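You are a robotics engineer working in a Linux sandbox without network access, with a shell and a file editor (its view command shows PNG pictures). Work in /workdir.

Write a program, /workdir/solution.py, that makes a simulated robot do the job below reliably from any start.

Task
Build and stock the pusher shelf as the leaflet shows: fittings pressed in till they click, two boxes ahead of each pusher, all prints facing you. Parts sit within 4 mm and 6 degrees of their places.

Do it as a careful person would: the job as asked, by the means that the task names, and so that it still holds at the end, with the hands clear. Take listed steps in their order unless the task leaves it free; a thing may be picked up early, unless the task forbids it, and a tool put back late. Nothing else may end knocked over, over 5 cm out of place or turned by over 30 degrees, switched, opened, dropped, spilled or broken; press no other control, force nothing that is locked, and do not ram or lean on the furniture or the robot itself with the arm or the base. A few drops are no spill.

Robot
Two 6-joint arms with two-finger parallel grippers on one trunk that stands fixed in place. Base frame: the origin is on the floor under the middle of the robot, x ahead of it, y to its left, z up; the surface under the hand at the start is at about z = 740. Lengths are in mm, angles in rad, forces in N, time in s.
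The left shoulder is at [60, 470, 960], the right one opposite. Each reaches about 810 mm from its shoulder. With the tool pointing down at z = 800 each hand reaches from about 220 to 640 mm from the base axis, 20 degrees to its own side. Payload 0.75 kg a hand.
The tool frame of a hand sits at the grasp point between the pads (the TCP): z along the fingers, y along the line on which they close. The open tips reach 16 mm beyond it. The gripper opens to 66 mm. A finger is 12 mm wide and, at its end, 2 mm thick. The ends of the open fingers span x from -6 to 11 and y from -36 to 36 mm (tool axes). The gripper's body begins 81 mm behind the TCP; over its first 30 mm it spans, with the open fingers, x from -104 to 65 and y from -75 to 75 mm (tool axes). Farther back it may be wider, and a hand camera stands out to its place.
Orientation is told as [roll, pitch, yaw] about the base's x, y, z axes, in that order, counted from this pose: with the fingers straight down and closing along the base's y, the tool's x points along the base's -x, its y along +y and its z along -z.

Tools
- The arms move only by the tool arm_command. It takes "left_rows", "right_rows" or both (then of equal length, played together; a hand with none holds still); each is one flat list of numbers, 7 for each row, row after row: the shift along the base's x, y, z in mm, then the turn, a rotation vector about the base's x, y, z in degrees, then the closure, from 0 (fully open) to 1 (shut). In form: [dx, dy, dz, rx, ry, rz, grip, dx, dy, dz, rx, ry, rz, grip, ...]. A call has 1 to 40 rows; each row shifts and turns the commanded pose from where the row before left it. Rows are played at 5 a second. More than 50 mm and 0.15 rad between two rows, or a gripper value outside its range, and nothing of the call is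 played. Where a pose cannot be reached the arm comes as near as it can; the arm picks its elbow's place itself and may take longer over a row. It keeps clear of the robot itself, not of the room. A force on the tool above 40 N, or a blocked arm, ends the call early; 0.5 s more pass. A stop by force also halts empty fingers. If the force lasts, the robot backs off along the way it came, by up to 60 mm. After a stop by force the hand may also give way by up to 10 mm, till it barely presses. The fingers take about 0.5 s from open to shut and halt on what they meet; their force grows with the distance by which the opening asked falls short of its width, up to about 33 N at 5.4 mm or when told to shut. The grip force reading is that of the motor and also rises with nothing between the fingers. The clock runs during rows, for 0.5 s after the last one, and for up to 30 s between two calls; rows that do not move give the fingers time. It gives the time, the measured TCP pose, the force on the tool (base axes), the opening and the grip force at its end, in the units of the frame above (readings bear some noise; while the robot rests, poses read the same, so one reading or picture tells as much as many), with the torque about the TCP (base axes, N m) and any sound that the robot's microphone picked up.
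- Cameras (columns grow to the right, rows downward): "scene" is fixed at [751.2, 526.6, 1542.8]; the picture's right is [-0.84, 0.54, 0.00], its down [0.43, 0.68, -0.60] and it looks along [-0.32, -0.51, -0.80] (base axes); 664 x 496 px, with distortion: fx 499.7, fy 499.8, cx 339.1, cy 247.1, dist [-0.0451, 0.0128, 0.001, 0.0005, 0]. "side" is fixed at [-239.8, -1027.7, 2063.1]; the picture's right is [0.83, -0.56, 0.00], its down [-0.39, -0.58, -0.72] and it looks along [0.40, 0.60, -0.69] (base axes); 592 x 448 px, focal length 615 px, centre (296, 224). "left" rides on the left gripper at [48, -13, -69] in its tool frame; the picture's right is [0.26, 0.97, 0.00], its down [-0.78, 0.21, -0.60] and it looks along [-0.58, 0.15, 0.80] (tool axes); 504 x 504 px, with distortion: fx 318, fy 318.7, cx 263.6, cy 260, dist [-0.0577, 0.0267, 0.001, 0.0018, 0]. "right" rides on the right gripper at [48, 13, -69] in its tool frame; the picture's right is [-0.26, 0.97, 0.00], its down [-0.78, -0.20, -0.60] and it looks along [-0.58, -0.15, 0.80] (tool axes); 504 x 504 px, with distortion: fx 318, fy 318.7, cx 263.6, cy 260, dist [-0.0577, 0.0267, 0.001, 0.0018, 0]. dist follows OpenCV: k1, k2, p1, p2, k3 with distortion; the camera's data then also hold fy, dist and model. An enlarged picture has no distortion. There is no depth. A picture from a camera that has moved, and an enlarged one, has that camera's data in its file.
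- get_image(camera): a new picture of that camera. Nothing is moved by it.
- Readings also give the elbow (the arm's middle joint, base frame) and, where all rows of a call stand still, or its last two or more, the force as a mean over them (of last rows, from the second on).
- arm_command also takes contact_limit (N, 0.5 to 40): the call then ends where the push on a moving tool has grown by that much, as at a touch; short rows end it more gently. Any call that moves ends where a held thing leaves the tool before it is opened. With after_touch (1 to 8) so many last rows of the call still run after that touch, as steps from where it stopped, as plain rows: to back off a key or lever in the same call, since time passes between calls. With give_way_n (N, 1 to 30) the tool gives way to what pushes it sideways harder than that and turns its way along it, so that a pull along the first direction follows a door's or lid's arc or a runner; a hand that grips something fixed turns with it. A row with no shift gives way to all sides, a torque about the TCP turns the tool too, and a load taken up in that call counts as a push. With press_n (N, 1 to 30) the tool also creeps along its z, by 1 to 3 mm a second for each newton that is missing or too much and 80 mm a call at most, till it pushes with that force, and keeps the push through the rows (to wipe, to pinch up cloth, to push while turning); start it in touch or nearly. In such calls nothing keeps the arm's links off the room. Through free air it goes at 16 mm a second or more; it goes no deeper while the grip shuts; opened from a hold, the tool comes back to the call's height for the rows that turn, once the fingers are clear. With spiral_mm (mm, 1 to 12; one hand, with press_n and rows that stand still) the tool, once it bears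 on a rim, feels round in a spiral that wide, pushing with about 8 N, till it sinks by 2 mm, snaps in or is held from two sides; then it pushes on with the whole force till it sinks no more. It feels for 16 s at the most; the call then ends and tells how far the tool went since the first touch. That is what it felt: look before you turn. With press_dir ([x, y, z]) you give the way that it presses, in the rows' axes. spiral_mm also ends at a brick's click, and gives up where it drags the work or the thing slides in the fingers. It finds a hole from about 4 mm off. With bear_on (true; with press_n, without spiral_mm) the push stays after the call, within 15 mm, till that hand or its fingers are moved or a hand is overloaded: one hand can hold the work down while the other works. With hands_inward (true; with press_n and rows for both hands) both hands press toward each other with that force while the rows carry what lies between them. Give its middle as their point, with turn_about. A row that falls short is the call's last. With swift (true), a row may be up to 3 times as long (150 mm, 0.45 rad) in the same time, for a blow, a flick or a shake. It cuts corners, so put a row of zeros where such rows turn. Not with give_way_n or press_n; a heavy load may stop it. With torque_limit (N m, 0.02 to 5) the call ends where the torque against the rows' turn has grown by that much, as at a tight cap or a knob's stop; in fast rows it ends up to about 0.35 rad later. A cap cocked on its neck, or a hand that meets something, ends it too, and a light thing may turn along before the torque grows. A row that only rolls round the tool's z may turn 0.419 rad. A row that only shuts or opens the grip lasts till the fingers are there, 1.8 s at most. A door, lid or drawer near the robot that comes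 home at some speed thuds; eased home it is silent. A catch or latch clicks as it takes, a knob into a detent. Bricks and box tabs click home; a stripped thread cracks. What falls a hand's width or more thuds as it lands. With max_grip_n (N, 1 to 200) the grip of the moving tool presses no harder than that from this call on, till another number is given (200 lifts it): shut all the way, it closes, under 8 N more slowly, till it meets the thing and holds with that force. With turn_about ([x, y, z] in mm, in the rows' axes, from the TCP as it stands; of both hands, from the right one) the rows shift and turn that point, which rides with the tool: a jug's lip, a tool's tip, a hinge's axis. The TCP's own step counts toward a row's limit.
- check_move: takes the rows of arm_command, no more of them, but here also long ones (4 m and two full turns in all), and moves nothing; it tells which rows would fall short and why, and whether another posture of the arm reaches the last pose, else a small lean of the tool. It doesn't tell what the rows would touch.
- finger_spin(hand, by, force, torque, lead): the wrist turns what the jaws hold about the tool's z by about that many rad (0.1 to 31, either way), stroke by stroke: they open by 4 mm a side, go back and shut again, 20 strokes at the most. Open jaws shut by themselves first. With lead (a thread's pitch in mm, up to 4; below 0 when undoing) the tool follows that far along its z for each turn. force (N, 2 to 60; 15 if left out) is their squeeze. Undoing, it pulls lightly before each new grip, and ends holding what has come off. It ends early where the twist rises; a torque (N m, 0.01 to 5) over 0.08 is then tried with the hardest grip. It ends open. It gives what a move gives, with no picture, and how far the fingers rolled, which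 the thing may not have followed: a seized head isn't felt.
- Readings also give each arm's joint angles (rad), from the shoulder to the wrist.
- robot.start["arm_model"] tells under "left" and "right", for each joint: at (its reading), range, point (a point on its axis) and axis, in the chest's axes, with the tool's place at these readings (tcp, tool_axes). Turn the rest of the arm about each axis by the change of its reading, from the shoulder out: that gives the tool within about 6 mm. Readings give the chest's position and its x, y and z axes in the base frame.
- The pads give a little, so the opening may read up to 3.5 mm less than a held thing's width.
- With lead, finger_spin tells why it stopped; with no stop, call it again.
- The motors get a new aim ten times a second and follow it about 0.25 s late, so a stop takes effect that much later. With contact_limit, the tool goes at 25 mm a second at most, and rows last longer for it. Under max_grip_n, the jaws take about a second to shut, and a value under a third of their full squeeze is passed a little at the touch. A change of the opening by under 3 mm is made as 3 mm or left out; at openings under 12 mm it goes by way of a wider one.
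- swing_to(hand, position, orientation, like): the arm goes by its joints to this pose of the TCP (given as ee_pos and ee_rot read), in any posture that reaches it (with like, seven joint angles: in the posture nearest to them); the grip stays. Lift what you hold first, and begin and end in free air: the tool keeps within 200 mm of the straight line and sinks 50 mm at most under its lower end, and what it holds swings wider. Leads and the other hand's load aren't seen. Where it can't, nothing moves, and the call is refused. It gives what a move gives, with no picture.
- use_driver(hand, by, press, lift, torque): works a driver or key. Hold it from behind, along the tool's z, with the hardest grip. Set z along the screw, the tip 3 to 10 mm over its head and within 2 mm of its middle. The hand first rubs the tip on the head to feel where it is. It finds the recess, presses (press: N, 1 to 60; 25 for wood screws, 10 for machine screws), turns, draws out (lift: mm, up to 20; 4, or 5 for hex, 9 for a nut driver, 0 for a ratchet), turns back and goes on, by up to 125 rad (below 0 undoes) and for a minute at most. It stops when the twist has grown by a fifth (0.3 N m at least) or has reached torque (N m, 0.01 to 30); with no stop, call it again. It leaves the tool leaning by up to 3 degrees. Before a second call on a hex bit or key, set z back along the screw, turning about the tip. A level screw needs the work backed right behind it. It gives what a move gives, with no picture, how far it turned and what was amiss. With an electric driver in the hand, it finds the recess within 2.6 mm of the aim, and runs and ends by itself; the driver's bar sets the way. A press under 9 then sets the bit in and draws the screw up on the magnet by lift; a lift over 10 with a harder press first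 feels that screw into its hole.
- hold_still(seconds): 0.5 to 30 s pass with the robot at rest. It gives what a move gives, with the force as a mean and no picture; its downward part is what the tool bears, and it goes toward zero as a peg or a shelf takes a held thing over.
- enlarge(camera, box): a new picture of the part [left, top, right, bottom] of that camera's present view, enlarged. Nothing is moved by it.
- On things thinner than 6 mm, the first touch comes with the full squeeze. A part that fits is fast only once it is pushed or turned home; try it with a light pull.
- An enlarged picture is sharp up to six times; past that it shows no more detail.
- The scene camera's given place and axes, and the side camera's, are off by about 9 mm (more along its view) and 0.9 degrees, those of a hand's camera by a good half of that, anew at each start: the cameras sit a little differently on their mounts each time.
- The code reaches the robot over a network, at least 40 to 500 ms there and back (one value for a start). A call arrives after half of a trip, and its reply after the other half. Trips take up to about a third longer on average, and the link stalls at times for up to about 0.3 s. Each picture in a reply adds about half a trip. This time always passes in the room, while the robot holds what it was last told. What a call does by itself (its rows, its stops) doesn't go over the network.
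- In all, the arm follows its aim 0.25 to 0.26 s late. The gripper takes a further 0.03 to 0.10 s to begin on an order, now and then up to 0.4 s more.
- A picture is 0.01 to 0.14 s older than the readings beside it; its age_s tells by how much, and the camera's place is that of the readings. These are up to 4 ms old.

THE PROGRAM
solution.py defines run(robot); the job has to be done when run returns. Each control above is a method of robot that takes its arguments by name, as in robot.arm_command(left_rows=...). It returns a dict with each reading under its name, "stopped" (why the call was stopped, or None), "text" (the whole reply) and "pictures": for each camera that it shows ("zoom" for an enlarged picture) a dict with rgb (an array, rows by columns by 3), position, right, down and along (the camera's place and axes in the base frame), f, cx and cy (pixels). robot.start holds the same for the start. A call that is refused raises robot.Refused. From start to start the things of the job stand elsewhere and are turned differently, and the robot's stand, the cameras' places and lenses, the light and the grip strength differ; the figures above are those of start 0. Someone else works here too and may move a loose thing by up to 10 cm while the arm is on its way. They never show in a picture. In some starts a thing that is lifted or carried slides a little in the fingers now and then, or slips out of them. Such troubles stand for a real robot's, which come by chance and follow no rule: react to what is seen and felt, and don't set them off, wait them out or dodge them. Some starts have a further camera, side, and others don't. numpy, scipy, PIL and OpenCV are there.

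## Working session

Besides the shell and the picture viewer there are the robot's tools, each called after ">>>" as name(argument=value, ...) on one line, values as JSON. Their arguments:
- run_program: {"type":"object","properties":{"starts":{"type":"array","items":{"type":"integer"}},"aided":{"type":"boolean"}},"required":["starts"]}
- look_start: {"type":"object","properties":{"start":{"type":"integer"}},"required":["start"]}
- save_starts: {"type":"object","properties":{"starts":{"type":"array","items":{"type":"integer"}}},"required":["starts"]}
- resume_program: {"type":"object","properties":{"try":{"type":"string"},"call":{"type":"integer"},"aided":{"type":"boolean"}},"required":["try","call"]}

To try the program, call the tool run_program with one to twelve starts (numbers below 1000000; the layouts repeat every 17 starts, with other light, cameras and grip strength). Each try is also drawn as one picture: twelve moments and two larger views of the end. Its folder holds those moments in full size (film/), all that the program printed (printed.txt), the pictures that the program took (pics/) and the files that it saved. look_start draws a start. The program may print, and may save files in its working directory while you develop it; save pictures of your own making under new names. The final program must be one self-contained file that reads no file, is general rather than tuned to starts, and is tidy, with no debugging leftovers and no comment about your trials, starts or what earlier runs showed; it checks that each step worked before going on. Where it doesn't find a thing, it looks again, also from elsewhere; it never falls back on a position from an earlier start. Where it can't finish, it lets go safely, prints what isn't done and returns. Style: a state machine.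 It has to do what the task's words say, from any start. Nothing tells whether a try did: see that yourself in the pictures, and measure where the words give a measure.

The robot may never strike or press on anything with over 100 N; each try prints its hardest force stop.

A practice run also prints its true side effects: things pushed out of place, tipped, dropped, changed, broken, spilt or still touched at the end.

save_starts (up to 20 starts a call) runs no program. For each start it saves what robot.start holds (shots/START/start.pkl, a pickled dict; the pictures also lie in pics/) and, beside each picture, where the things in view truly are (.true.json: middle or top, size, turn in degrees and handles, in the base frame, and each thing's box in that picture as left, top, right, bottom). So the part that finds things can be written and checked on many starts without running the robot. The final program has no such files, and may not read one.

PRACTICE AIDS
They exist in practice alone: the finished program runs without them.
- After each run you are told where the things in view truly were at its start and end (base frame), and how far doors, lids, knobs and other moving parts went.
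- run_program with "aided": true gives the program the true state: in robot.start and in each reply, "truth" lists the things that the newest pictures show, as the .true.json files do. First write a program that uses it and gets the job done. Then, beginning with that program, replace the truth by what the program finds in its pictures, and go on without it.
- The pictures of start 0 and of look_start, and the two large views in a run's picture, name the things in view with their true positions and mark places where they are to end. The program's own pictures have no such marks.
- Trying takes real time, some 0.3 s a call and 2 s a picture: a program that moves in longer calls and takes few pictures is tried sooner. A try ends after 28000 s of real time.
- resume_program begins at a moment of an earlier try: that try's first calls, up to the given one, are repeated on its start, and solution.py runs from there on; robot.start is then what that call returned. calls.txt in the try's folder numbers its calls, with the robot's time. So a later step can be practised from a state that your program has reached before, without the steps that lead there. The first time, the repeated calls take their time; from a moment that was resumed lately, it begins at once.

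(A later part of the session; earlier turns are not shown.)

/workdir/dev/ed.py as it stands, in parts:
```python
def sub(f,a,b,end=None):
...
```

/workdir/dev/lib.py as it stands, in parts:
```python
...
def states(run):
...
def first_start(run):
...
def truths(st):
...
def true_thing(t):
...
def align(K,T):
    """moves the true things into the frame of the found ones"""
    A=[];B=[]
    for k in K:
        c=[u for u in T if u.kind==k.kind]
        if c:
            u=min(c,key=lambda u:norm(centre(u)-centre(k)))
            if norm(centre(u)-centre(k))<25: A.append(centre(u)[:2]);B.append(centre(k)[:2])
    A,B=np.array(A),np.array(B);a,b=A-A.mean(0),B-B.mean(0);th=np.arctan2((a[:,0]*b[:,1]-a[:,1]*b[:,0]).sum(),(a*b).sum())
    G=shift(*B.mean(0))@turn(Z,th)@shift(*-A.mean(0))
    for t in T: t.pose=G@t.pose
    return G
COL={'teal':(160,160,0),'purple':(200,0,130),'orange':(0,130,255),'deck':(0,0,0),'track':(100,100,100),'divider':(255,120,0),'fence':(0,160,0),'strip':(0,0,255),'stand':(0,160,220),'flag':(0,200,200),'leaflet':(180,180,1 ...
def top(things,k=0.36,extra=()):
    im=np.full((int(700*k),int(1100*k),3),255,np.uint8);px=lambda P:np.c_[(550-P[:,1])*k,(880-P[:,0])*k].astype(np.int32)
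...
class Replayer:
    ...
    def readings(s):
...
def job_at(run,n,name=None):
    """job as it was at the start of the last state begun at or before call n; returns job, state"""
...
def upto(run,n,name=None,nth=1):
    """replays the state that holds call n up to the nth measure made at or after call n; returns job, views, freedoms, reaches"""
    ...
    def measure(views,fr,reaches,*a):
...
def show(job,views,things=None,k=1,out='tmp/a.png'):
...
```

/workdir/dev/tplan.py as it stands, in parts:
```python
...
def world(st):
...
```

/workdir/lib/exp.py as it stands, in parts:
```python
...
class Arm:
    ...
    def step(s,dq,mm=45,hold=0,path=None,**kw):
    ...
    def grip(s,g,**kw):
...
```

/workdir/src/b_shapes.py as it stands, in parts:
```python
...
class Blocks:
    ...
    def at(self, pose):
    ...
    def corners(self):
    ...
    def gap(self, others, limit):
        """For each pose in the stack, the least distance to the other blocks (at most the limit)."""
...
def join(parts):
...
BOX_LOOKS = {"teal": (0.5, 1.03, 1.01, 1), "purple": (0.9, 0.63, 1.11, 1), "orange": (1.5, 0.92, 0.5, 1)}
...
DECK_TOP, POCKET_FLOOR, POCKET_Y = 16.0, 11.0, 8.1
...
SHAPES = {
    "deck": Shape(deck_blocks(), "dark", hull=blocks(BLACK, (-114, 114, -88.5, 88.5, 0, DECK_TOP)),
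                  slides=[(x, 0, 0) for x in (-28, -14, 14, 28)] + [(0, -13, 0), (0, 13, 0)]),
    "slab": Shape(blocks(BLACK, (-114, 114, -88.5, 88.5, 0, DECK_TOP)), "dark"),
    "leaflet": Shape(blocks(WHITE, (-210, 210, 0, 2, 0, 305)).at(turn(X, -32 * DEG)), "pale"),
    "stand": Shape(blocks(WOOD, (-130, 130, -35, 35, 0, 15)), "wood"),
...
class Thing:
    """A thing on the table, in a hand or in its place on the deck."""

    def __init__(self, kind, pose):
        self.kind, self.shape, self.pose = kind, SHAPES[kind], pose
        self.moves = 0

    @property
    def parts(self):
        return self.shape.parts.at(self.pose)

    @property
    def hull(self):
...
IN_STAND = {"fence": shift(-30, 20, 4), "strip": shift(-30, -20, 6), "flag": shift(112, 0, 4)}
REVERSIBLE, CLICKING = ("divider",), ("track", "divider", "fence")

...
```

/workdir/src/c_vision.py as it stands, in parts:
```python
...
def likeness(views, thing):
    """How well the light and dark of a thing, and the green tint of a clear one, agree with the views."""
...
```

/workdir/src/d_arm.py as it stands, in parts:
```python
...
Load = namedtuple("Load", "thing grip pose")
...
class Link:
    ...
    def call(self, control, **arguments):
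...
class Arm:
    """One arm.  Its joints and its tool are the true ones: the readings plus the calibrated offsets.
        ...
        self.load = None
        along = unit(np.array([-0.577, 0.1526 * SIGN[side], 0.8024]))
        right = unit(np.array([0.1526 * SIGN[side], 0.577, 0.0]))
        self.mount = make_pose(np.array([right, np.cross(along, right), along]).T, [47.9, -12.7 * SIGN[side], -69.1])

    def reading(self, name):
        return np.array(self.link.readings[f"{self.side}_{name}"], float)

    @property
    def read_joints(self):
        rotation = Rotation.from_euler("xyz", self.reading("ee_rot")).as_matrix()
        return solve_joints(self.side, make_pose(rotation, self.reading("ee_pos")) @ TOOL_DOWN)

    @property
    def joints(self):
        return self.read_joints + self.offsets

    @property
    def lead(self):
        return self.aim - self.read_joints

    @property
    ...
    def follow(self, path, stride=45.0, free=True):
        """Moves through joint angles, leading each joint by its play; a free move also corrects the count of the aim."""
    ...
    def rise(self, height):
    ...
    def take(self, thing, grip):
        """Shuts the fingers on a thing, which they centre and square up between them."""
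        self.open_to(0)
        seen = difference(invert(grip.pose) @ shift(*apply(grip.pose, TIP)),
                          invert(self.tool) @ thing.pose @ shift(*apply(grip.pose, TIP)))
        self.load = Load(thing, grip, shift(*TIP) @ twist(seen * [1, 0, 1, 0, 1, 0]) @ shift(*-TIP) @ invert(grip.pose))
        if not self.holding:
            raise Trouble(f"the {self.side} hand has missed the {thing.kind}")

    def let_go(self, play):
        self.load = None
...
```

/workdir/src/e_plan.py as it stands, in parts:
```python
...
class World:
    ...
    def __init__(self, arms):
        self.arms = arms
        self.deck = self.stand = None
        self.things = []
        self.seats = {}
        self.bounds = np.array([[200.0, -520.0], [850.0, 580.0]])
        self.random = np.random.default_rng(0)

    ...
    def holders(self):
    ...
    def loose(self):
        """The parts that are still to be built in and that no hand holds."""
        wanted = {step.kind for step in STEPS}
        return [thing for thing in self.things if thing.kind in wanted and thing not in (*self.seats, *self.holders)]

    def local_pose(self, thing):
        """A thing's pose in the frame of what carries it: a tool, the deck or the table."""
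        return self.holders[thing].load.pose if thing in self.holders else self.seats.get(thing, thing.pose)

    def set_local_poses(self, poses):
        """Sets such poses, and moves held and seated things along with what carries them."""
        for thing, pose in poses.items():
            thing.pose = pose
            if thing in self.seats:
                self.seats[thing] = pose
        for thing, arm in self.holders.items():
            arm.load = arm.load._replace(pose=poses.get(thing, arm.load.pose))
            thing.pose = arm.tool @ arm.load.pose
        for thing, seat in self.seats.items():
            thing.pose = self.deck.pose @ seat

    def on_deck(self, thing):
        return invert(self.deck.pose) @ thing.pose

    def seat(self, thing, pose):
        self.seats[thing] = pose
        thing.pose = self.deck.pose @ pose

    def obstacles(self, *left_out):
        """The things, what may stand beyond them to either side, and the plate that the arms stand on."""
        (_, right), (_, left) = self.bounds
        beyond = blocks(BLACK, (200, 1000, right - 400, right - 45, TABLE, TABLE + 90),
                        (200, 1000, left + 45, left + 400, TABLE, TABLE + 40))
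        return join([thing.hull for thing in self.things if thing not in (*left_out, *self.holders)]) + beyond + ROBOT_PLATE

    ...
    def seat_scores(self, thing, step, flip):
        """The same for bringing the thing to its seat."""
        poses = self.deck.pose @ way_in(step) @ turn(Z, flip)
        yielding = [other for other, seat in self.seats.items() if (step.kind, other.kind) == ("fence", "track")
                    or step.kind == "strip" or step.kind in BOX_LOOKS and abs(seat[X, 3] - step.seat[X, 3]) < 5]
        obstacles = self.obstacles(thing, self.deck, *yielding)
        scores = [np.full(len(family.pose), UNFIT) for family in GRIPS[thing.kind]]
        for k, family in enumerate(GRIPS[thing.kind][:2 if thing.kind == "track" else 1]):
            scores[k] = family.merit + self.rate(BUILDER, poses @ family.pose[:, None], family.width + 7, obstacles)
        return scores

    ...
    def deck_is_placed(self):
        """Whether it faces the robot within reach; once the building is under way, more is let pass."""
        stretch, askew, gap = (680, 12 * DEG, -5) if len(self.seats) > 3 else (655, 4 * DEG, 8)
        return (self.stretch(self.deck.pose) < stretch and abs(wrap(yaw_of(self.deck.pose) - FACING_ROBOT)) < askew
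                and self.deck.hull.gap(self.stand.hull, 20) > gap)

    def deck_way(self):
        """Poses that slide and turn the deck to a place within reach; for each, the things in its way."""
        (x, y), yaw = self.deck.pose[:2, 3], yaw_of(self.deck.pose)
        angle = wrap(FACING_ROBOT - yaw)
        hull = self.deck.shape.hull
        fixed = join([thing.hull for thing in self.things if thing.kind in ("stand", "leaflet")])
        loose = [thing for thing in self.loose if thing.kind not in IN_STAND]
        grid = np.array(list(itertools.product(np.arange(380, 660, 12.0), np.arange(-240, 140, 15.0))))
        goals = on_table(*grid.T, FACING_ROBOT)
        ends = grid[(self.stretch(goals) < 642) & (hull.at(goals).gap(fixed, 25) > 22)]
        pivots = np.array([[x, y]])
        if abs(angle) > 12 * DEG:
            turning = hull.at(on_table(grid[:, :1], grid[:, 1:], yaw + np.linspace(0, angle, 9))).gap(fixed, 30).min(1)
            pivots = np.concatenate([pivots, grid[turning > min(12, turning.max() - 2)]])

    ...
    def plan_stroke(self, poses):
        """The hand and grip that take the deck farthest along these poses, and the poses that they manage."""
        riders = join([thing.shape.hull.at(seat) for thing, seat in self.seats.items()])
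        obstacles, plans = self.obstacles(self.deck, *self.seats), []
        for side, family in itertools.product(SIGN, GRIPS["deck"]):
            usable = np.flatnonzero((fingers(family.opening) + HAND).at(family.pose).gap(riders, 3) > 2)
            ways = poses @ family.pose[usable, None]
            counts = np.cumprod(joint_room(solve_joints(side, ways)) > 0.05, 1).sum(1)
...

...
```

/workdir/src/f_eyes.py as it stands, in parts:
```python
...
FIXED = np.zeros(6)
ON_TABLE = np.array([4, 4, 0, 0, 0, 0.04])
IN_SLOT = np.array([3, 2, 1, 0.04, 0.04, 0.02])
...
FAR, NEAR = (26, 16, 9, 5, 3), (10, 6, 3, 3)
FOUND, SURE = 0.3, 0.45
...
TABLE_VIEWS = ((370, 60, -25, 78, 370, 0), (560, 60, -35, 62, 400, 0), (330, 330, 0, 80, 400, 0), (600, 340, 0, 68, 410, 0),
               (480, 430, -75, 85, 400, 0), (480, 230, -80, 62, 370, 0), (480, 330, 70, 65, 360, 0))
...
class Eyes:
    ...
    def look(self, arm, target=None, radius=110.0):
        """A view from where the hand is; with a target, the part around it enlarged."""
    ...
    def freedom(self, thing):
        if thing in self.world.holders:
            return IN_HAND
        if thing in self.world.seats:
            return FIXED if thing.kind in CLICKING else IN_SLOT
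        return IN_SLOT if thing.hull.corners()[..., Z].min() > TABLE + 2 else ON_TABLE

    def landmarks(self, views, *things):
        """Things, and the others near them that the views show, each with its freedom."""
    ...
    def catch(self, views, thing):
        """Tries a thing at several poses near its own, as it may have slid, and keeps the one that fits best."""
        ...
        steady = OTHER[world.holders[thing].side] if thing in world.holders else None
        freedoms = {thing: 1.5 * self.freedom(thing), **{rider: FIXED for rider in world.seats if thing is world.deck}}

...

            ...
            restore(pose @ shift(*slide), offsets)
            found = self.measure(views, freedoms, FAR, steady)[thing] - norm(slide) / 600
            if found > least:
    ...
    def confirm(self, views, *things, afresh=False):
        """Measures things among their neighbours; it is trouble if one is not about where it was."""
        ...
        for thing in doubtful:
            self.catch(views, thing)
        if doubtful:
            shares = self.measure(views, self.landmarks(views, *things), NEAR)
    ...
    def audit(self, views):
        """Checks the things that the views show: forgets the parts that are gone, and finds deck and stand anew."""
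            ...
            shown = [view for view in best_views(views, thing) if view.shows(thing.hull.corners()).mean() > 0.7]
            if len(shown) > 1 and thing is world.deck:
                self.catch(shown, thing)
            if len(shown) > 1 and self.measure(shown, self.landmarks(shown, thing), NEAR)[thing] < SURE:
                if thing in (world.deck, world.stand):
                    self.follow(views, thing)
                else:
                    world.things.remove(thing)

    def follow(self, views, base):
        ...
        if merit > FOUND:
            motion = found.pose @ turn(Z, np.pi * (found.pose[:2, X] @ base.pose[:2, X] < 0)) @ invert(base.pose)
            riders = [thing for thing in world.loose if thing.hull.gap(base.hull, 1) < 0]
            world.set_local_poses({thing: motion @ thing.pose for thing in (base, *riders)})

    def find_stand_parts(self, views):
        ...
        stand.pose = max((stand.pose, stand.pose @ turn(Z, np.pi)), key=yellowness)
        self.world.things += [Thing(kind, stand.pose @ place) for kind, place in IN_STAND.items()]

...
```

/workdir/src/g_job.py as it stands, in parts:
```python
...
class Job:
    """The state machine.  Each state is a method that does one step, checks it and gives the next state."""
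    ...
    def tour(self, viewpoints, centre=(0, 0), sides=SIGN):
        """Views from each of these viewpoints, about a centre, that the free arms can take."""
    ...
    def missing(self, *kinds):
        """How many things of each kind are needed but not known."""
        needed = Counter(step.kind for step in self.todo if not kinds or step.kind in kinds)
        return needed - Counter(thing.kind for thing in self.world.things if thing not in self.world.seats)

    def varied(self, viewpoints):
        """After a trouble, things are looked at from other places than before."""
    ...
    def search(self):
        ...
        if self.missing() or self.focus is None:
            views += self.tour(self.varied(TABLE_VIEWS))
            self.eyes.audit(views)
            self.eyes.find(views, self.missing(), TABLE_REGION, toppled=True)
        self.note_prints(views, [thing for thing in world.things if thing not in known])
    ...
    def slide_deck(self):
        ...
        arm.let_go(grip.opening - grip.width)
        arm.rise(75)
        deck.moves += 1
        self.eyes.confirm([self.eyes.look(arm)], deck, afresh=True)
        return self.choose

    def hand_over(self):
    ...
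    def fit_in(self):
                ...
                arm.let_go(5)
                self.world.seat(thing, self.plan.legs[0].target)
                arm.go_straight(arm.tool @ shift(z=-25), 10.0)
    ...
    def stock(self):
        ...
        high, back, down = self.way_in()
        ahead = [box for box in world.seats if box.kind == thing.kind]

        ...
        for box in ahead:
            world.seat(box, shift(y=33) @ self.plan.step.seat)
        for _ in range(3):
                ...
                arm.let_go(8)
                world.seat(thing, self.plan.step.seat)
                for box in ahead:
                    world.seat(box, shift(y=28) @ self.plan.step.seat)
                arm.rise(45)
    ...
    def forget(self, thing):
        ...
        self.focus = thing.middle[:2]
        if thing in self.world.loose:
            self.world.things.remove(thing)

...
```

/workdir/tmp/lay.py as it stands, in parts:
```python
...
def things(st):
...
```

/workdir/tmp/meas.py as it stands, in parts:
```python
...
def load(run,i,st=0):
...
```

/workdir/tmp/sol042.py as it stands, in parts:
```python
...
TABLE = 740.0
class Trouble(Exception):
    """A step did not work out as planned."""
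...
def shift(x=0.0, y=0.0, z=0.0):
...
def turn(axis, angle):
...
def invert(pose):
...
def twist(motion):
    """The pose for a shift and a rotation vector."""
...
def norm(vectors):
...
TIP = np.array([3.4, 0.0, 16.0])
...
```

```bash
cd /workdir; export OMP_NUM_THREADS=1 OPENBLAS_NUM_THREADS=1; cat > tmp/t.py <<'E'
exec(open('/workdir/dev/lib.py').read())
for st in (0,4,6,13):
    run='044_start%d'%st
    job,s=job_at(run,64,'reach')
    K=job.world.things;T=[true_thing(t) for t in truths(st)]
    align([k for k in K if k.kind in BOX_LOOKS or k.kind=='deck'],T)
    for k in K:
        if k.kind in('fence','strip'):
            u=[t for t in T if t.kind==k.kind][0]
            print(st,k.kind,'true in found frame',(invert(k.pose)@u.pose)[:3,3], 'in stand',(invert(job.world.stand.pose)@k.pose)[:3,3])
    n=[s[0] for s in states(run) if s[1]=='reach' and 0]
job,views,fr,re=upto('044_start6',142,'reach')
show(job,views,k=2)
f=[t for t in job.world.things if t.kind=='fence'][0]
print((invert(job.world.stand.pose)@f.pose)[:3,3])
E
python3 tmp/t.py
```

```text
0 fence true in found frame [-0.4  0.8 -0.5] in stand [-30.  20.   4.]
0 strip true in found frame [-0.4  0.6  0. ] in stand [-30. -20.   6.]
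4 fence true in found frame [ 0.1 -0.8 -0.5] in stand [-30.  20.   4.]
4 strip true in found frame [ 0.5 -1.1  0. ] in stand [-30. -20.   6.]
6 fence true in found frame [ 0.7  0.4 -0.5] in stand [-30.  20.   4.]
6 strip true in found frame [0.4 1.  0. ] in stand [-30. -20.   6.]
13 fence true in found frame [-0.3  0.6 -0.5] in stand [-30.  20.   4.]
13 strip true in found frame [-0.5  0.6  0. ] in stand [-30. -20.   6.]
[-30.6  19.1   4. ]
```

```bash
cd /workdir; export OMP_NUM_THREADS=1 OPENBLAS_NUM_THREADS=1; cat dev/ed.py; cat > tmp/e.py <<'E'
exec(open('dev/ed.py').read())
sub('b','REVERSIBLE, CLICKING = ("divider",), ("track", "divider", "fence")','REVERSIBLE, CLICKING = ("divider",), ("track", "divider", "fence", "flag")')
sub('b','''        self.kind, self.shape, self.pose = kind, SHAPES[kind], pose
        self.moves = 0
''','''        self.kind, self.shape, self.pose = kind, SHAPES[kind], pose
        self.base = self.seat = None
        self.moves = 0

    def put_on(self, base, seat):
        """From now on the thing goes along with the deck or the stand."""
        self.base, self.seat, self.pose = base, seat, base.pose @ seat
''')
sub('b','"""A thing on the table, in a hand or in its place on the deck."""','"""A thing on the table, in a hand, or in a seat on a base: the stand or the deck."""')
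sub('e','''        self.things = []
        self.seats = {}
''','''        self.things = []
''')
sub('e','''    @property
    def loose(self):''','''    @property
    def built(self):
        return [thing for thing in self.things if thing.base and thing.base is self.deck]

    @property
    def loose(self):''')
sub('e','thing not in (*self.seats, *self.holders)]','thing not in (*self.built, *self.holders)]')
sub('e','''    def local_pose(self, thing):''','''    def local_pose(self, thing):
        """A thing's pose in the frame of what carries it: a tool, a base or the table."""
        return self.holders[thing].load.pose if thing in self.holders else thing.seat if thing.base else thing.pose

    def set_local_poses(self, poses):
        """Sets such poses, and moves held and seated things along with what carries them."""
        for thing, pose in poses.items():
            thing.pose = pose
        for thing, arm in self.holders.items():
            arm.load = arm.load._replace(pose=poses.get(thing, arm.load.pose))
            thing.pose = arm.tool @ arm.load.pose
        for thing in self.things:
            if thing.base:
                thing.put_on(thing.base, poses.get(thing, thing.seat))

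    def on_deck(self, thing):
        return invert(self.deck.pose) @ thing.pose

    def expect_in_stand(self, kinds):
        for kind in kinds:
            self.things.append(Thing(kind, None))
            self.things[-1].put_on(self.stand, IN_STAND[kind])

''',end='    def obstacles(self')
sub('e','''        yielding = [other for other, seat in self.seats.items() if (step.kind, other.kind) == ("fence", "track")
                    or step.kind == "strip" or step.kind in BOX_LOOKS and abs(seat[X, 3] - step.seat[X, 3]) < 5]''','''        yielding = [other for other in self.built if (step.kind, other.kind) == ("fence", "track")
                    or step.kind == "strip" or step.kind in BOX_LOOKS and abs(other.seat - step.seat)[X, 3] < 5]''')
sub('e','if len(self.seats) > 3 else','if len(self.built) > 3 else')
sub('e','''        riders = join([thing.shape.hull.at(seat) for thing, seat in self.seats.items()])
        obstacles, plans = self.obstacles(self.deck, *self.seats), []''','''        riders = join([thing.shape.hull.at(thing.seat) for thing in self.built])
        obstacles, plans = self.obstacles(self.deck, *self.built), []''')
sub('e','loose = [thing for thing in self.loose if thing.kind not in IN_STAND]','loose = [thing for thing in self.loose if not thing.base]')
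sub('d','''        self.load = Load(thing, grip, shift(*TIP) @ twist(seen * [1, 0, 1, 0, 1, 0]) @ shift(*-TIP) @ invert(grip.pose))
        if not self.holding:
            raise Trouble(f"the {self.side} hand has missed the {thing.kind}")
''','''        self.load = Load(thing, grip, shift(*TIP) @ twist(seen * [1, 0, 1, 0, 1, 0]) @ shift(*-TIP) @ invert(grip.pose))
        if not self.holding:
            raise Trouble(f"the {self.side} hand has missed the {thing.kind}")
        thing.base = None
''')
sub('f','''        if thing in self.world.seats:
            return FIXED if thing.kind in CLICKING else IN_SLOT
        return IN_SLOT if thing.hull.corners()[..., Z].min() > TABLE + 2 else ON_TABLE
''','''        if thing in self.world.built and thing.kind in CLICKING:
            return FIXED
        return IN_SLOT if thing.base else ON_TABLE
''')
sub('f','**{rider: FIXED for rider in world.seats if thing is world.deck}}','**{rider: FIXED for rider in world.things if rider.base is thing}}')
sub('f','[thing] - norm(slide) / 600','[thing] - 0.09 * slide.any()')
sub('f','            self.catch(views, thing)\n        if doubtful','            self.catch(views, thing.base or thing)\n        if doubtful')
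sub('f','''            motion = found.pose @ turn(Z, np.pi * (found.pose[:2, X] @ base.pose[:2, X] < 0)) @ invert(base.pose)
            riders = [thing for thing in world.loose if thing.hull.gap(base.hull, 1) < 0]
            world.set_local_poses({thing: motion @ thing.pose for thing in (base, *riders)})
''','''            world.set_local_poses({base: found.pose @ turn(Z, np.pi * (found.pose[:2, X] @ base.pose[:2, X] < 0))})
''')
sub('f','self.world.things += [Thing(kind, stand.pose @ place) for kind, place in IN_STAND.items()]','self.world.expect_in_stand(IN_STAND)')
sub('g','if thing not in self.world.seats)','if thing not in self.world.built)')
sub('g','''            views += self.tour(self.varied(TABLE_VIEWS))
            self.eyes.audit(views)''','''            views += self.tour(self.varied(TABLE_VIEWS))
            world.expect_in_stand(self.missing(*IN_STAND))
            self.eyes.audit(views)''')
sub('g','self.world.seat(thing, self.plan.legs[0].target)','thing.put_on(self.world.deck, self.plan.legs[0].target)')
sub('g','[box for box in world.seats if','[box for box in world.built if')
sub('g','world.seat(box, shift(y=33)','box.put_on(world.deck, shift(y=33)')
sub('g','world.seat(thing, self.plan.step.seat)','thing.put_on(world.deck, self.plan.step.seat)')
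sub('g','world.seat(box, shift(y=28)','box.put_on(world.deck, shift(y=28)')
sub('g','''        if thing in self.world.loose:
            self.world.things.remove(thing)''','''        if thing in self.world.loose and not thing.base:
            self.world.things.remove(thing)''')
sub('g','''        arm.rise(75)
        self.eyes.confirm([self.eyes.look(arm)], thing, afresh=True)
        return self.choose

    # -- states: building''','''        if thing.hull.gap(self.world.stand.hull, 1) < 0:
            thing.put_on(self.world.stand, invert(self.world.stand.pose) @ thing.pose)
        arm.rise(75)
        self.eyes.confirm([self.eyes.look(arm)], thing, afresh=True)
        return self.choose

    # -- states: building''')
E
python3 tmp/e.py; grep -n "seats\b" src/*.py | grep -v "plan_by_table\|seats = \|in seats\|if seats\|not seats"; grep -n "seats\|\.seat(" dev/*.py
```

```text
def sub(f,a,b,end=None):
    import glob
    f=glob.glob('/workdir/src/'+f+'*')[0] if len(f)==1 else f
    s=open(f).read()
    if end: i=s.index(a);a=s[i:s.index(end,i+1)]
    assert s.count(a)==1,(f,a[:60],s.count(a));open(f,'w').write(s.replace(a,b))
src/e_plan.py:214:        """Puts the thing down where the builder can take it for its seat; without seats, just out of the way."""
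src/e_plan.py:317:        for thing, (step, flip, seat) in itertools.product(things, seats):
dev/tplan.py:31:            for o,seat in w.seats.items():
dev/tplan.py:32:                if o.kind==p.thing.kind and o.kind in BOX_LOOKS: w.seats[o]=shift(y=28)@seat
dev/tplan.py:33:            w.seats[p.thing]=L[-1].target;w.set_local_poses({});todo.remove(p.step)
```

```bash
cd /workdir; export OMP_NUM_THREADS=1 OPENBLAS_NUM_THREADS=1; cat dev/tplan.py; cat > tmp/t.py <<'E'
exec(open('/workdir/dev/lib.py').read())
Thing.base=Thing.seat=None
for run,calls_ in (('044_start4',(124,150,197)),('044_start6',(142,)),('044_start0',(125,)),('044_start13',(124,))):
  for n in calls_:
    job,st=job_at(run,n-1,'reach');w=job.world
    R=job.link.robot
    while True:
        c=R.C[R.n+1]
        if c[0]=='get_image': break
        job.link.call(c[0])
    v=job.eyes.look(job.builder)
    w.things=[t for t in w.things if t.kind not in IN_STAND];w.expect_in_stand(IN_STAND)
    job.eyes.catch([v],w.stand)
    for t in w.things[-3:]:
        s0=t.seat
        s=job.eyes.measure([v],job.eyes.landmarks([v],t),NEAR)
        print(run,R.n,t.kind,'%.2f'%s[t],(t.seat-s0)[:3,3],'like %.2f'%likeness([v],t))
E
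python3 tmp/t.py
```

```text
exec(open('/workdir/dev/lib.py').read())
class DArm:
    def __init__(s,side): s.side=side;s.load=None;s.joints=HOME[side];s.width=66;s.mount=Arm(Link(FakeRobot(first_start("042_start2"))),side).mount
    blocks=Arm.blocks
def world(st):
    w=World({s:DArm(s) for s in SIGN});T=[t for t in map(true_thing,truths(st))]
    f=[t for t in T if t.kind=='fence'][0];w.stand=Thing('stand',f.pose@invert(IN_STAND['fence']));w.deck=[t for t in T if t.kind=='deck'][0]
    T+=[w.stand,Thing('flag',w.stand.pose@IN_STAND['flag'])]
    c=np.concatenate([t.hull.corners().reshape(-1,3) for t in T])[:,:2];w.bounds=np.array([c.min(0)-[0,15],c.max(0)])
    T.append(Thing('leaflet',on_table(max(w.stand.pose[0,3]+35+330,w.deck.hull.corners()[...,0].max()+60),w.deck.pose[1,3],-np.pi/2)));w.things=T
    for k in BOX_LOOKS:
        if sum(t.kind==k for t in T)<2: print('missing',k)
    return w
def lean(T): return round(np.arccos(-T[2,2].clip(-1,1))/DEG)
def simulate(st):
    w=world(st);todo=list(STEPS);out=[];t0=time.time()
    for it in range(45):
        if not todo: break
        steps=[s for s in todo if s.stage==todo[0].stage];things=[t for t in w.loose if t.kind==steps[0].kind]
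        if not things: todo=todo[len(steps):];continue
        try: p=w.plan_part(steps,things) if w.deck_is_placed else w.plan_deck([s for s in todo if s.kind=='track'])
        except Trouble as e: out.append(str(e));break
        if not p: out.append('FAIL '+(steps[0].name if w.deck_is_placed else 'deck'));break
        L=p.legs
        if p.thing is w.deck:
            out.append('DECK%s(%d,%d,%d)'%(L[0].side[0]+'%d:%d'%(L[0].grip.width,lean(L[0].grip.pose)),*L[0].target[-1][:2,3],yaw_of(L[0].target[-1])/DEG));w.deck.pose=L[0].target[-1];w.set_local_poses({})
        elif L[0].grip.width==0: out.append('DRAG%s%d'%(L[0].side[0],lean(p.thing.pose@L[0].grip.pose)));p.thing.pose=L[0].target[-1]
        elif p.step is None: out.append('%s>%s%d'%(p.thing.kind[:2],L[0].side[0],p.score));p.thing.pose=L[0].target;p.thing.moves+=1
        else:
            out.append('%s%s%d/%d'%(p.thing.kind[:2],'H'*(len(L)-1)+('p' if p.thing.kind=='track' and L[-1].grip.width<9 else ''),p.score,lean(w.deck.pose@L[-1].target@L[-1].grip.pose)))
            for o,seat in w.seats.items():
                if o.kind==p.thing.kind and o.kind in BOX_LOOKS: w.seats[o]=shift(y=28)@seat
            w.seats[p.thing]=L[-1].target;w.set_local_poses({});todo.remove(p.step)
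            if p.thing.kind in('track','strip'):
                g=w.touch(BUILDER,p.thing,(0,0,9.4 if p.thing.kind=='track' else 36));out[-1]+='t%d'%lean(p.thing.pose@g.pose) if g.merit>-500 else 'NOTOUCH'
    print(st,'%.0fs'%(time.time()-t0),*out,flush=True)
    return w,todo
if __name__=='__main__':
    import multiprocessing as mp
    def f(st): return top(simulate(st)[0].things)
    S=list(eval(sys.argv[1]));mont(mp.Pool(2).map(f,S,1),'/workdir/tmp/a.png',4,labels=list(map(str,S)))
044_start4 124 fence 0.58 [-2.6 -0.2 -0.1] like 0.97
044_start4 124 strip 0.89 [-0.6  0.1 -0.1] like 0.61
044_start4 124 flag 0.65 [-1.4  0.8  0. ] like 0.68
044_start4 151 fence 0.48 [ 0.5  0.  -0. ] like 0.26
044_start4 151 strip 0.87 [-0.  -0.1  0.2] like 0.83
044_start4 151 flag 0.64 [-0.7  0.   0. ] like 0.49
044_start4 198 fence 0.00 [0. 0. 0.] like 0.00
044_start4 198 strip 0.21 [0. 0. 0.] like 0.27
044_start4 198 flag 0.61 [2.2 1.3 0.1] like 0.56
044_start6 142 fence 0.71 [ 3.3 -1.9  0.4] like 1.08
044_start6 142 strip 0.86 [0.5 0.4 0.7] like 0.52
044_start6 142 flag 0.67 [-1.4 -0.   0.1] like 0.64
044_start0 125 fence 0.75 [-1.6  0.2 -0.1] like 0.59
044_start0 125 strip 0.88 [-0.3  0.  -0.1] like 0.58
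044_start0 125 flag 0.73 [-0.3  0.   0. ] like 0.58
044_start13 124 fence 0.68 [-1.5  0.  -0.1] like 0.69
044_start13 124 strip 0.90 [-0.3  0.1 -0. ] like 0.56
044_start13 124 flag 0.60 [ 0.2  0.1 -0. ] like 0.64
```

```bash
cd /workdir; ls runs | head -20; ls runs/001_start0 runs/001_start0/pics runs/002_start0/pics runs/003_start0/pics 2>/dev/null | head -60; ls tmp/*.png | head -40
```

```text
002_start0
003_start0
004_start0
005_start0
005_start10
005_start13
005_start2
006_start13
007_start13
008_start13
009_start13
010_start0
011_start0
012_start0
013_start13
014_start13
015_start0
016_start0
017_start0
018_start0
runs/002_start0/pics:
000_left.json
000_left.png
000_right.json
000_right.png
000_scene.json
000_scene.png
000_side.json
000_side.png
001_zoom.json
001_zoom.png
002_zoom.json
002_zoom.png
003_zoom.json
003_zoom.png
004_zoom.json
004_zoom.png
005_zoom.json
005_zoom.png
006_zoom.json
006_zoom.png
007_zoom.json
007_zoom.png
008_zoom.json
008_zoom.png

runs/003_start0/pics:
000_left.json
000_left.png
000_right.json
000_right.png
000_scene.json
000_scene.png
000_side.json
000_side.png
003_right.json
003_right.png
004_zoom.json
004_zoom.png
005_zoom.json
005_zoom.png
006_zoom.json
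006_zoom.png
008_zoom.json
008_zoom.png
010_right.json
010_right.png
012_right.json
012_right.png
013_scene.json
013_scene.png
tmp/a.png
tmp/b.png
tmp/c.png
tmp/d.png
```

```bash
cd /workdir; python3 - <<'E'
import cv2,numpy as np
ims=[cv2.imread('runs/003_start0/pics/%s.png'%n) for n in('004_zoom','005_zoom','006_zoom','008_zoom')]
print([i.shape for i in ims])
ims=[cv2.resize(i,(600,600),interpolation=cv2.INTER_AREA) for i in ims]
cv2.imwrite('tmp/a.png',np.vstack([np.hstack(ims[:2]),np.hstack(ims[2:])]))
E
```

```text
[(504, 504, 3), (504, 504, 3), (504, 504, 3), (504, 504, 3)]
```

View /workdir/tmp/a.png

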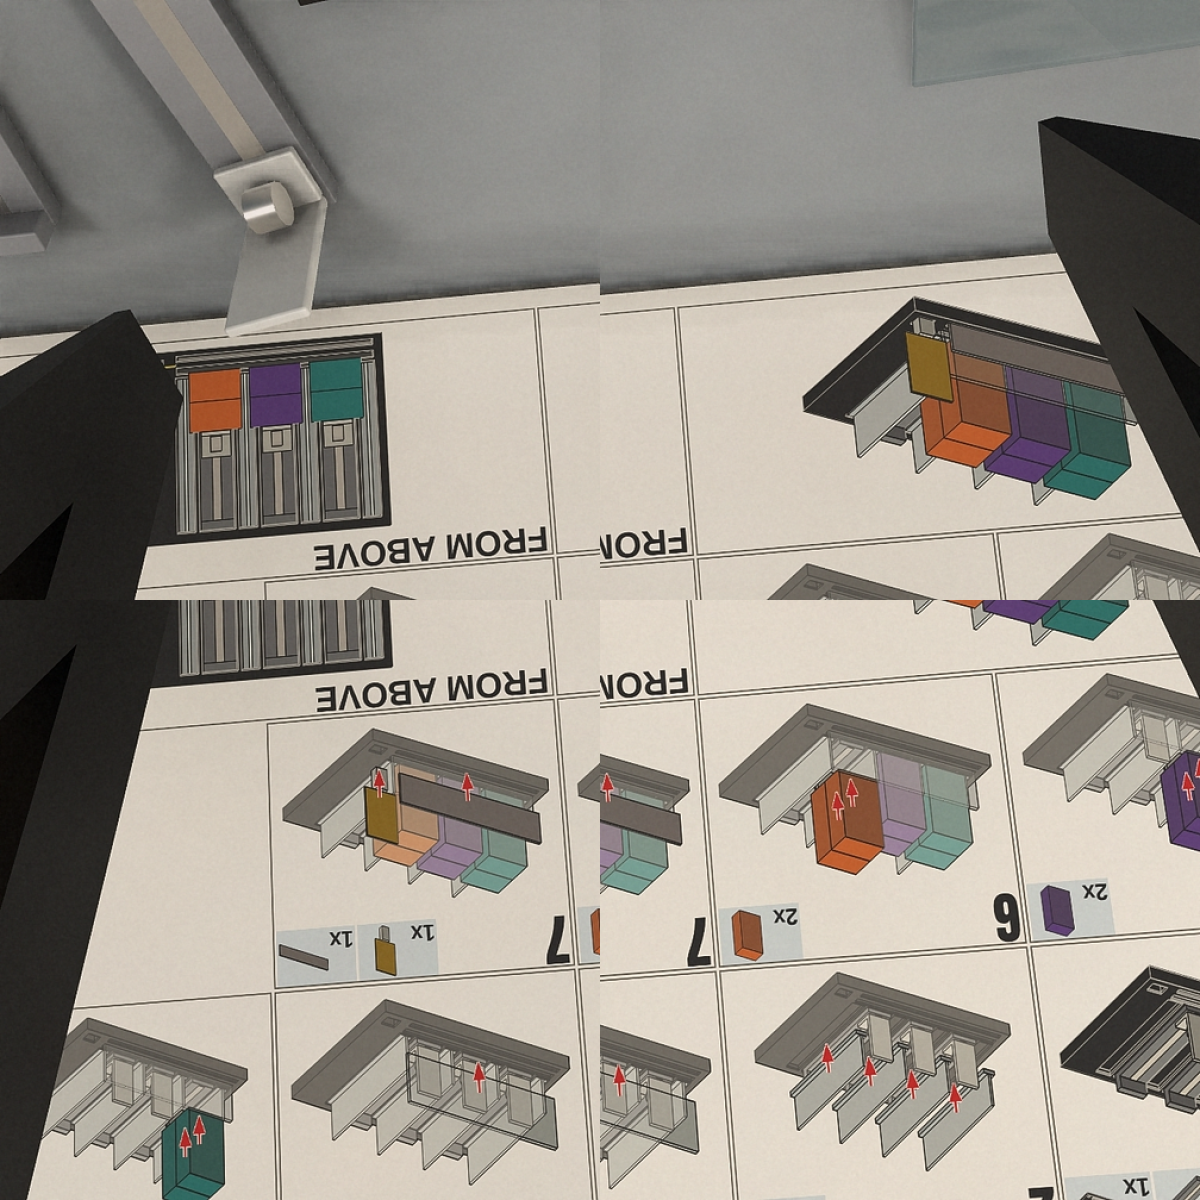

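```bash
cd /workdir; export OMP_NUM_THREADS=1 OPENBLAS_NUM_THREADS=1; cat > tmp/e.py <<'E'
exec(open('dev/ed.py').read())
sub('f','''            if len(shown) > 1 and thing is world.deck:
                self.catch(shown, thing)
            if len(shown) > 1 and self.measure(shown, self.landmarks(shown, thing), NEAR)[thing] < SURE:
                if thing in (world.deck, world.stand):
                    self.follow(views, thing)
                else:
                    world.things.remove(thing)
''','''            if len(shown) < 2:
                continue
            if thing in (world.deck, world.stand):
                self.catch(shown, thing)
                if self.measure(shown, self.landmarks(shown, thing), NEAR)[thing] < SURE:
                    self.follow(views, thing)
            elif self.measure(shown, self.landmarks(shown, thing), NEAR)[thing] * (0.5 + likeness(shown, thing)) < SURE:
                world.things.remove(thing)
''')
sub('dev/tplan.py','''            for o,seat in w.seats.items():
                if o.kind==p.thing.kind and o.kind in BOX_LOOKS: w.seats[o]=shift(y=28)@seat
            w.seats[p.thing]=L[-1].target;w.set_local_poses({});todo.remove(p.step)''','''            for o in w.built:
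                if o.kind==p.thing.kind and o.kind in BOX_LOOKS: o.put_on(w.deck,shift(y=28)@o.seat)
            p.thing.put_on(w.deck,L[-1].target);todo.remove(p.step)''')
sub('dev/tplan.py',"    for k in BOX_LOOKS:\n","    for t in T:\n        if t.kind in IN_STAND: t.put_on(w.stand,IN_STAND[t.kind])\n    for k in BOX_LOOKS:\n")
sub('dev/tplan.py',"if p.thing.kind in('track','strip'):","if p.thing.kind in('track','strip','flag'):")
sub('dev/tplan.py',"9.4 if p.thing.kind=='track' else 36","9.4 if p.thing.kind=='track' else 36 if p.thing.kind=='strip' else 86")
E
python3 tmp/e.py; python3 dev/tplan.py "range(17)" | cut -c1-330; python3 - <<'E'
exec(open('/workdir/dev/lib.py').read())
for s in(4,13): print(s,first_start('044_start%d'%s)['left_ee_pos'])
E
```

```text
0 5s tr>r27 te>r34 DECKr41:0(476,-75,-90) tr33/0t5 tr28/0t10 trp15/8t20 di>l18 di28/15 diH14/30 diH15/30 DRAGl40 diH9/0 fe34/0 te29/8 te>l23 te27/15 pu34/0 pu>l23 pu27/15 or34/0 or>l23 or27/15 st32/0t25 fl26/0t0
1 6s tr>r20 or>r30 tr>r23 te>r34 tr>r28 DECKl41:15(501,24,-88) DECKr41:23(500,-105,-90) tr32/0t5 tr26/8t10 trp15/8t20 di>l19 di30/8 diH14/23 diH18/23 DRAGl25 diH18/15 fe17/23 te30/8 te>l26 te30/8 pu34/0 pu>l30 pu34/0 or34/0 or>l27 or34/0 st16/30t25 fl24/0t0
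2 6s tr>r34 tr>r12 DECKr41:8(564,-88,-164) DECKr41:8(564,-88,-155) DECKr36:15(524,-120,-90) tr32/0t5 tr26/0t15 trp15/8t20 diH15/30 di>l24 di34/0 di>l22 di31/8 di>l15 di26/23 fe34/0 te29/8 te>l16 te28/15 pu34/0 pu>l30 pu34/0 or34/0 or>l30 or34/0 st32/0t25 fl26/0t0
3 7s tr>r33 DECKl41:30(527,8,-90) DECKr41:23(488,-90,-90) tr33/0t5 tr29/0t10 tr19/15t20 di>l18 di29/15 diH14/30 diH17/15 diH20/0 fe29/15 te>l26 te30/8 te>r26 te30/8 pu34/0 pu>l29 pu33/0 or34/0 or>l30 or34/0 st30/8t25 fl26/0t0
4 4s tr>r34 tr>r28 DECKr41:15(560,-165,-89) tr31/0t10 tr28/8t10 tr22/15t20 di>l20 di32/8 diH16/30 di>l23 di31/8 diH10/23 fe32/0 te29/8 te>l25 te29/8 pu34/0 pu>l30 pu34/0 or34/0 or>l30 or34/0 st32/0t25 fl26/0t0
5 5s tr>r18 tr>r30 pu>r34 tr>r29 DECKl41:23(582,20,-88) DECKl41:45(580,-14,-88) DECKr36:15(572,-180,-90) tr31/0t10 tr27/8t15 tr18/15t20 diH16/23 diH19/23 diH15/15 diH18/8 fe15/23 te28/8 te>l25 te29/8 pu34/0 pu>l10 pu34/0 or34/0 or>l30 or34/0 st16/23t25 fl23/0t0
6 5s tr>r26 tr>r32 tr>r34 DECKr36:15(548,-150,-90) tr31/0t10 tr28/8t15 tr17/15t20 di>l20 di33/0 di>l20 di31/8 diH15/30 diH12/30 fe24/23 te29/8 te>l24 te28/15 pu34/0 pu>l24 pu28/15 or34/0 or>l26 or30/8 st26/15t25 fl26/0t0
7 8s tr>r34 tr>r26 pu>r34 DECKl41:0(488,60,-85) DECKl41:30(440,-45,-90) tr33/0t0 tr28/0t10 trp8/0t20 diH10/38 diH17/15 diH19/0 diH17/0 fe28/15 te28/8 te>l24 te28/8 pu34/0 pu>l24 pu34/0 or34/0 or>l26 or34/0 st27/15t25 fl26/0t0
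9 4s tr>r16 tr>r17 tr>r32 DECKl41:38(560,28,-90) DECKr36:38(582,-183,-90) tr30/0t10 tr25/8t15 tr15/15t20 diH15/30 diH18/23 diH13/15 DRAGl20 diH18/8 fe18/15 te28/15 te>l24 te28/15 pu33/0 pu>l29 pu33/0 or34/0 or25/23 st21/23t25 fl25/0t0
8 11s tr>r23 tr>r28 or>r34 te>r34 tr>r18 DECKl9:15(590,32,-3) DECKl9:30(596,-12,-3) DECKl9:23(600,-46,-3) DECKr25:15(620,-195,-80) DECKr41:15(596,-210,-90) tr29/0t10 tr21/15t20 trp18/0t15 diH16/30 diH19/23 di>l24 di31/8 diH15/15 fe20/15 te27/8 te>l24 te28/15 pu34/0 pu30/8 or34/0 or>l30 or34/0 st23/23t25 fl26/0t0
11 6s tr>r34 tr>r33 DECKl41:30(536,-15,-90) DECKr41:15(500,-105,-90) tr33/0t5 tr29/0t10 tr21/8t20 diH15/23 di>l24 di32/0 diH18/15 diH15/15 fe27/15 te28/15 te>l26 te30/8 pu34/0 pu>l30 pu34/0 or34/0 or>l30 or34/0 st27/8t25 fl26/0t0
10 10s tr>r20 pu>r34 tr>r32 DECKl41:38(512,-60,3) DECKr41:15(488,-90,-90) tr33/0t5 tr28/0t10 tr17/15t20 diH14/30 diH17/15 diH19/0 DRAGl20 diH20/0 fe33/0 te30/8 te>l20 te24/23 pu34/0 pu>l20 pu24/23 or34/0 or>l21 or25/15 st32/0t25 fl26/0t0
12 6s tr>r30 tr>r34 DECKr41:30(536,-45,-175) DECKr41:15(536,-45,-156) DECKl41:38(536,-45,-108) DECKr41:15(500,-105,-90) tr33/0t5 tr29/0t10 trp14/0t20 diH15/23 diH19/23 diH17/8 diH13/15 fe22/23 te30/8 te>l19 te23/23 pu34/0 pu>l20 pu24/23 or34/0 or>l22 or34/0 st24/15t25 fl26/0t0
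13 4s te>r34 tr>r24 DECKr36:8(476,-75,-90) tr32/0t5 tr26/8t10 trp15/8t20 di>l16 di32/0 di>l16 di32/8 diH11/30 diH11/23 fe31/8 te29/8 te>l20 te24/23 pu34/0 pu>l20 pu24/23 or34/0 or>l20 or24/23 st31/8t25 fl26/0t0
15 5s pu>r34 tr>r17 tr>r18 tr>r32 DECKl41:30(545,15,-94) DECKr36:15(536,-135,-90) tr31/0t10 tr27/0t15 trp12/0t20 diH15/30 di>l24 di31/8 diH18/23 di>l24 di30/15 fe25/23 te29/8 te>l19 te23/23 pu34/0 pu>l20 pu24/23 or34/0 or>l20 or24/23 st25/15t25 fl26/0t0
16 4s tr>r27 tr>r27 DECKr41:15(488,-90,-89) tr32/0t5 tr24/0t10 tr>r19 tr23/15t20 di>l18 di33/0 di>l18 di32/0 diH14/30 diH18/23 fe28/15 te30/8 te>l20 te24/23 pu34/0 pu>l21 pu25/15 or34/0 or>l21 or25/15 st28/8t25 fl26/0t0
14 18s tr>r21 tr>r27 te>r34 tr>r25 DECKl41:30(599,34,-146) DECKl41:45(598,-10,-146) DECKl41:45(597,-44,-146) DECKr9:23(596,-90,-127) DECKr36:8(548,-150,-90) tr31/0t10 tr27/0t15 tr>r9 tr23/15t20 di>l20 di31/8 diH15/30 diH14/15 diH16/15 fe15/23 te29/8 te>l22 te26/15 pu34/0 pu>l25 pu34/0 or34/0 or>l26 or34/0 st17/30t25 fl24/15t0
4 [329.0, 129.4, 1038.9]
13 [331.8, 120.0, 1018.7]
```

```bash
cd /workdir; cat > tmp/x.py <<'E'
def _STOP(job):
    global way_in, CLICKING
    job.TROUBLES=7
    p=job.link.readings['left_ee_pos']
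    if not any(norm(np.array(p)-q)<1 for q in ([329.0,129.4,1038.9],[331.8,120.0,1018.7])): return
    job.TROUBLES=2
    CLICKING=CLICKING+('strip',)
    def way_in(step):
        return np.array([shift(z=z) @ step.seat for z in (40, DECK_TOP + 3 - step.seat[Z, 3], 0)])
    old=Job.choose
    def choose(self):
        self.todo=[s for s in self.todo if s.kind in('strip',)]
        return old(self)
    Job.choose=choose
    press=Arm.press
    Arm.press=lambda s,limit,point=TIP: press(s,38,point)
E
./build.py dev tmp/x.py
```

```text
(no output)
```

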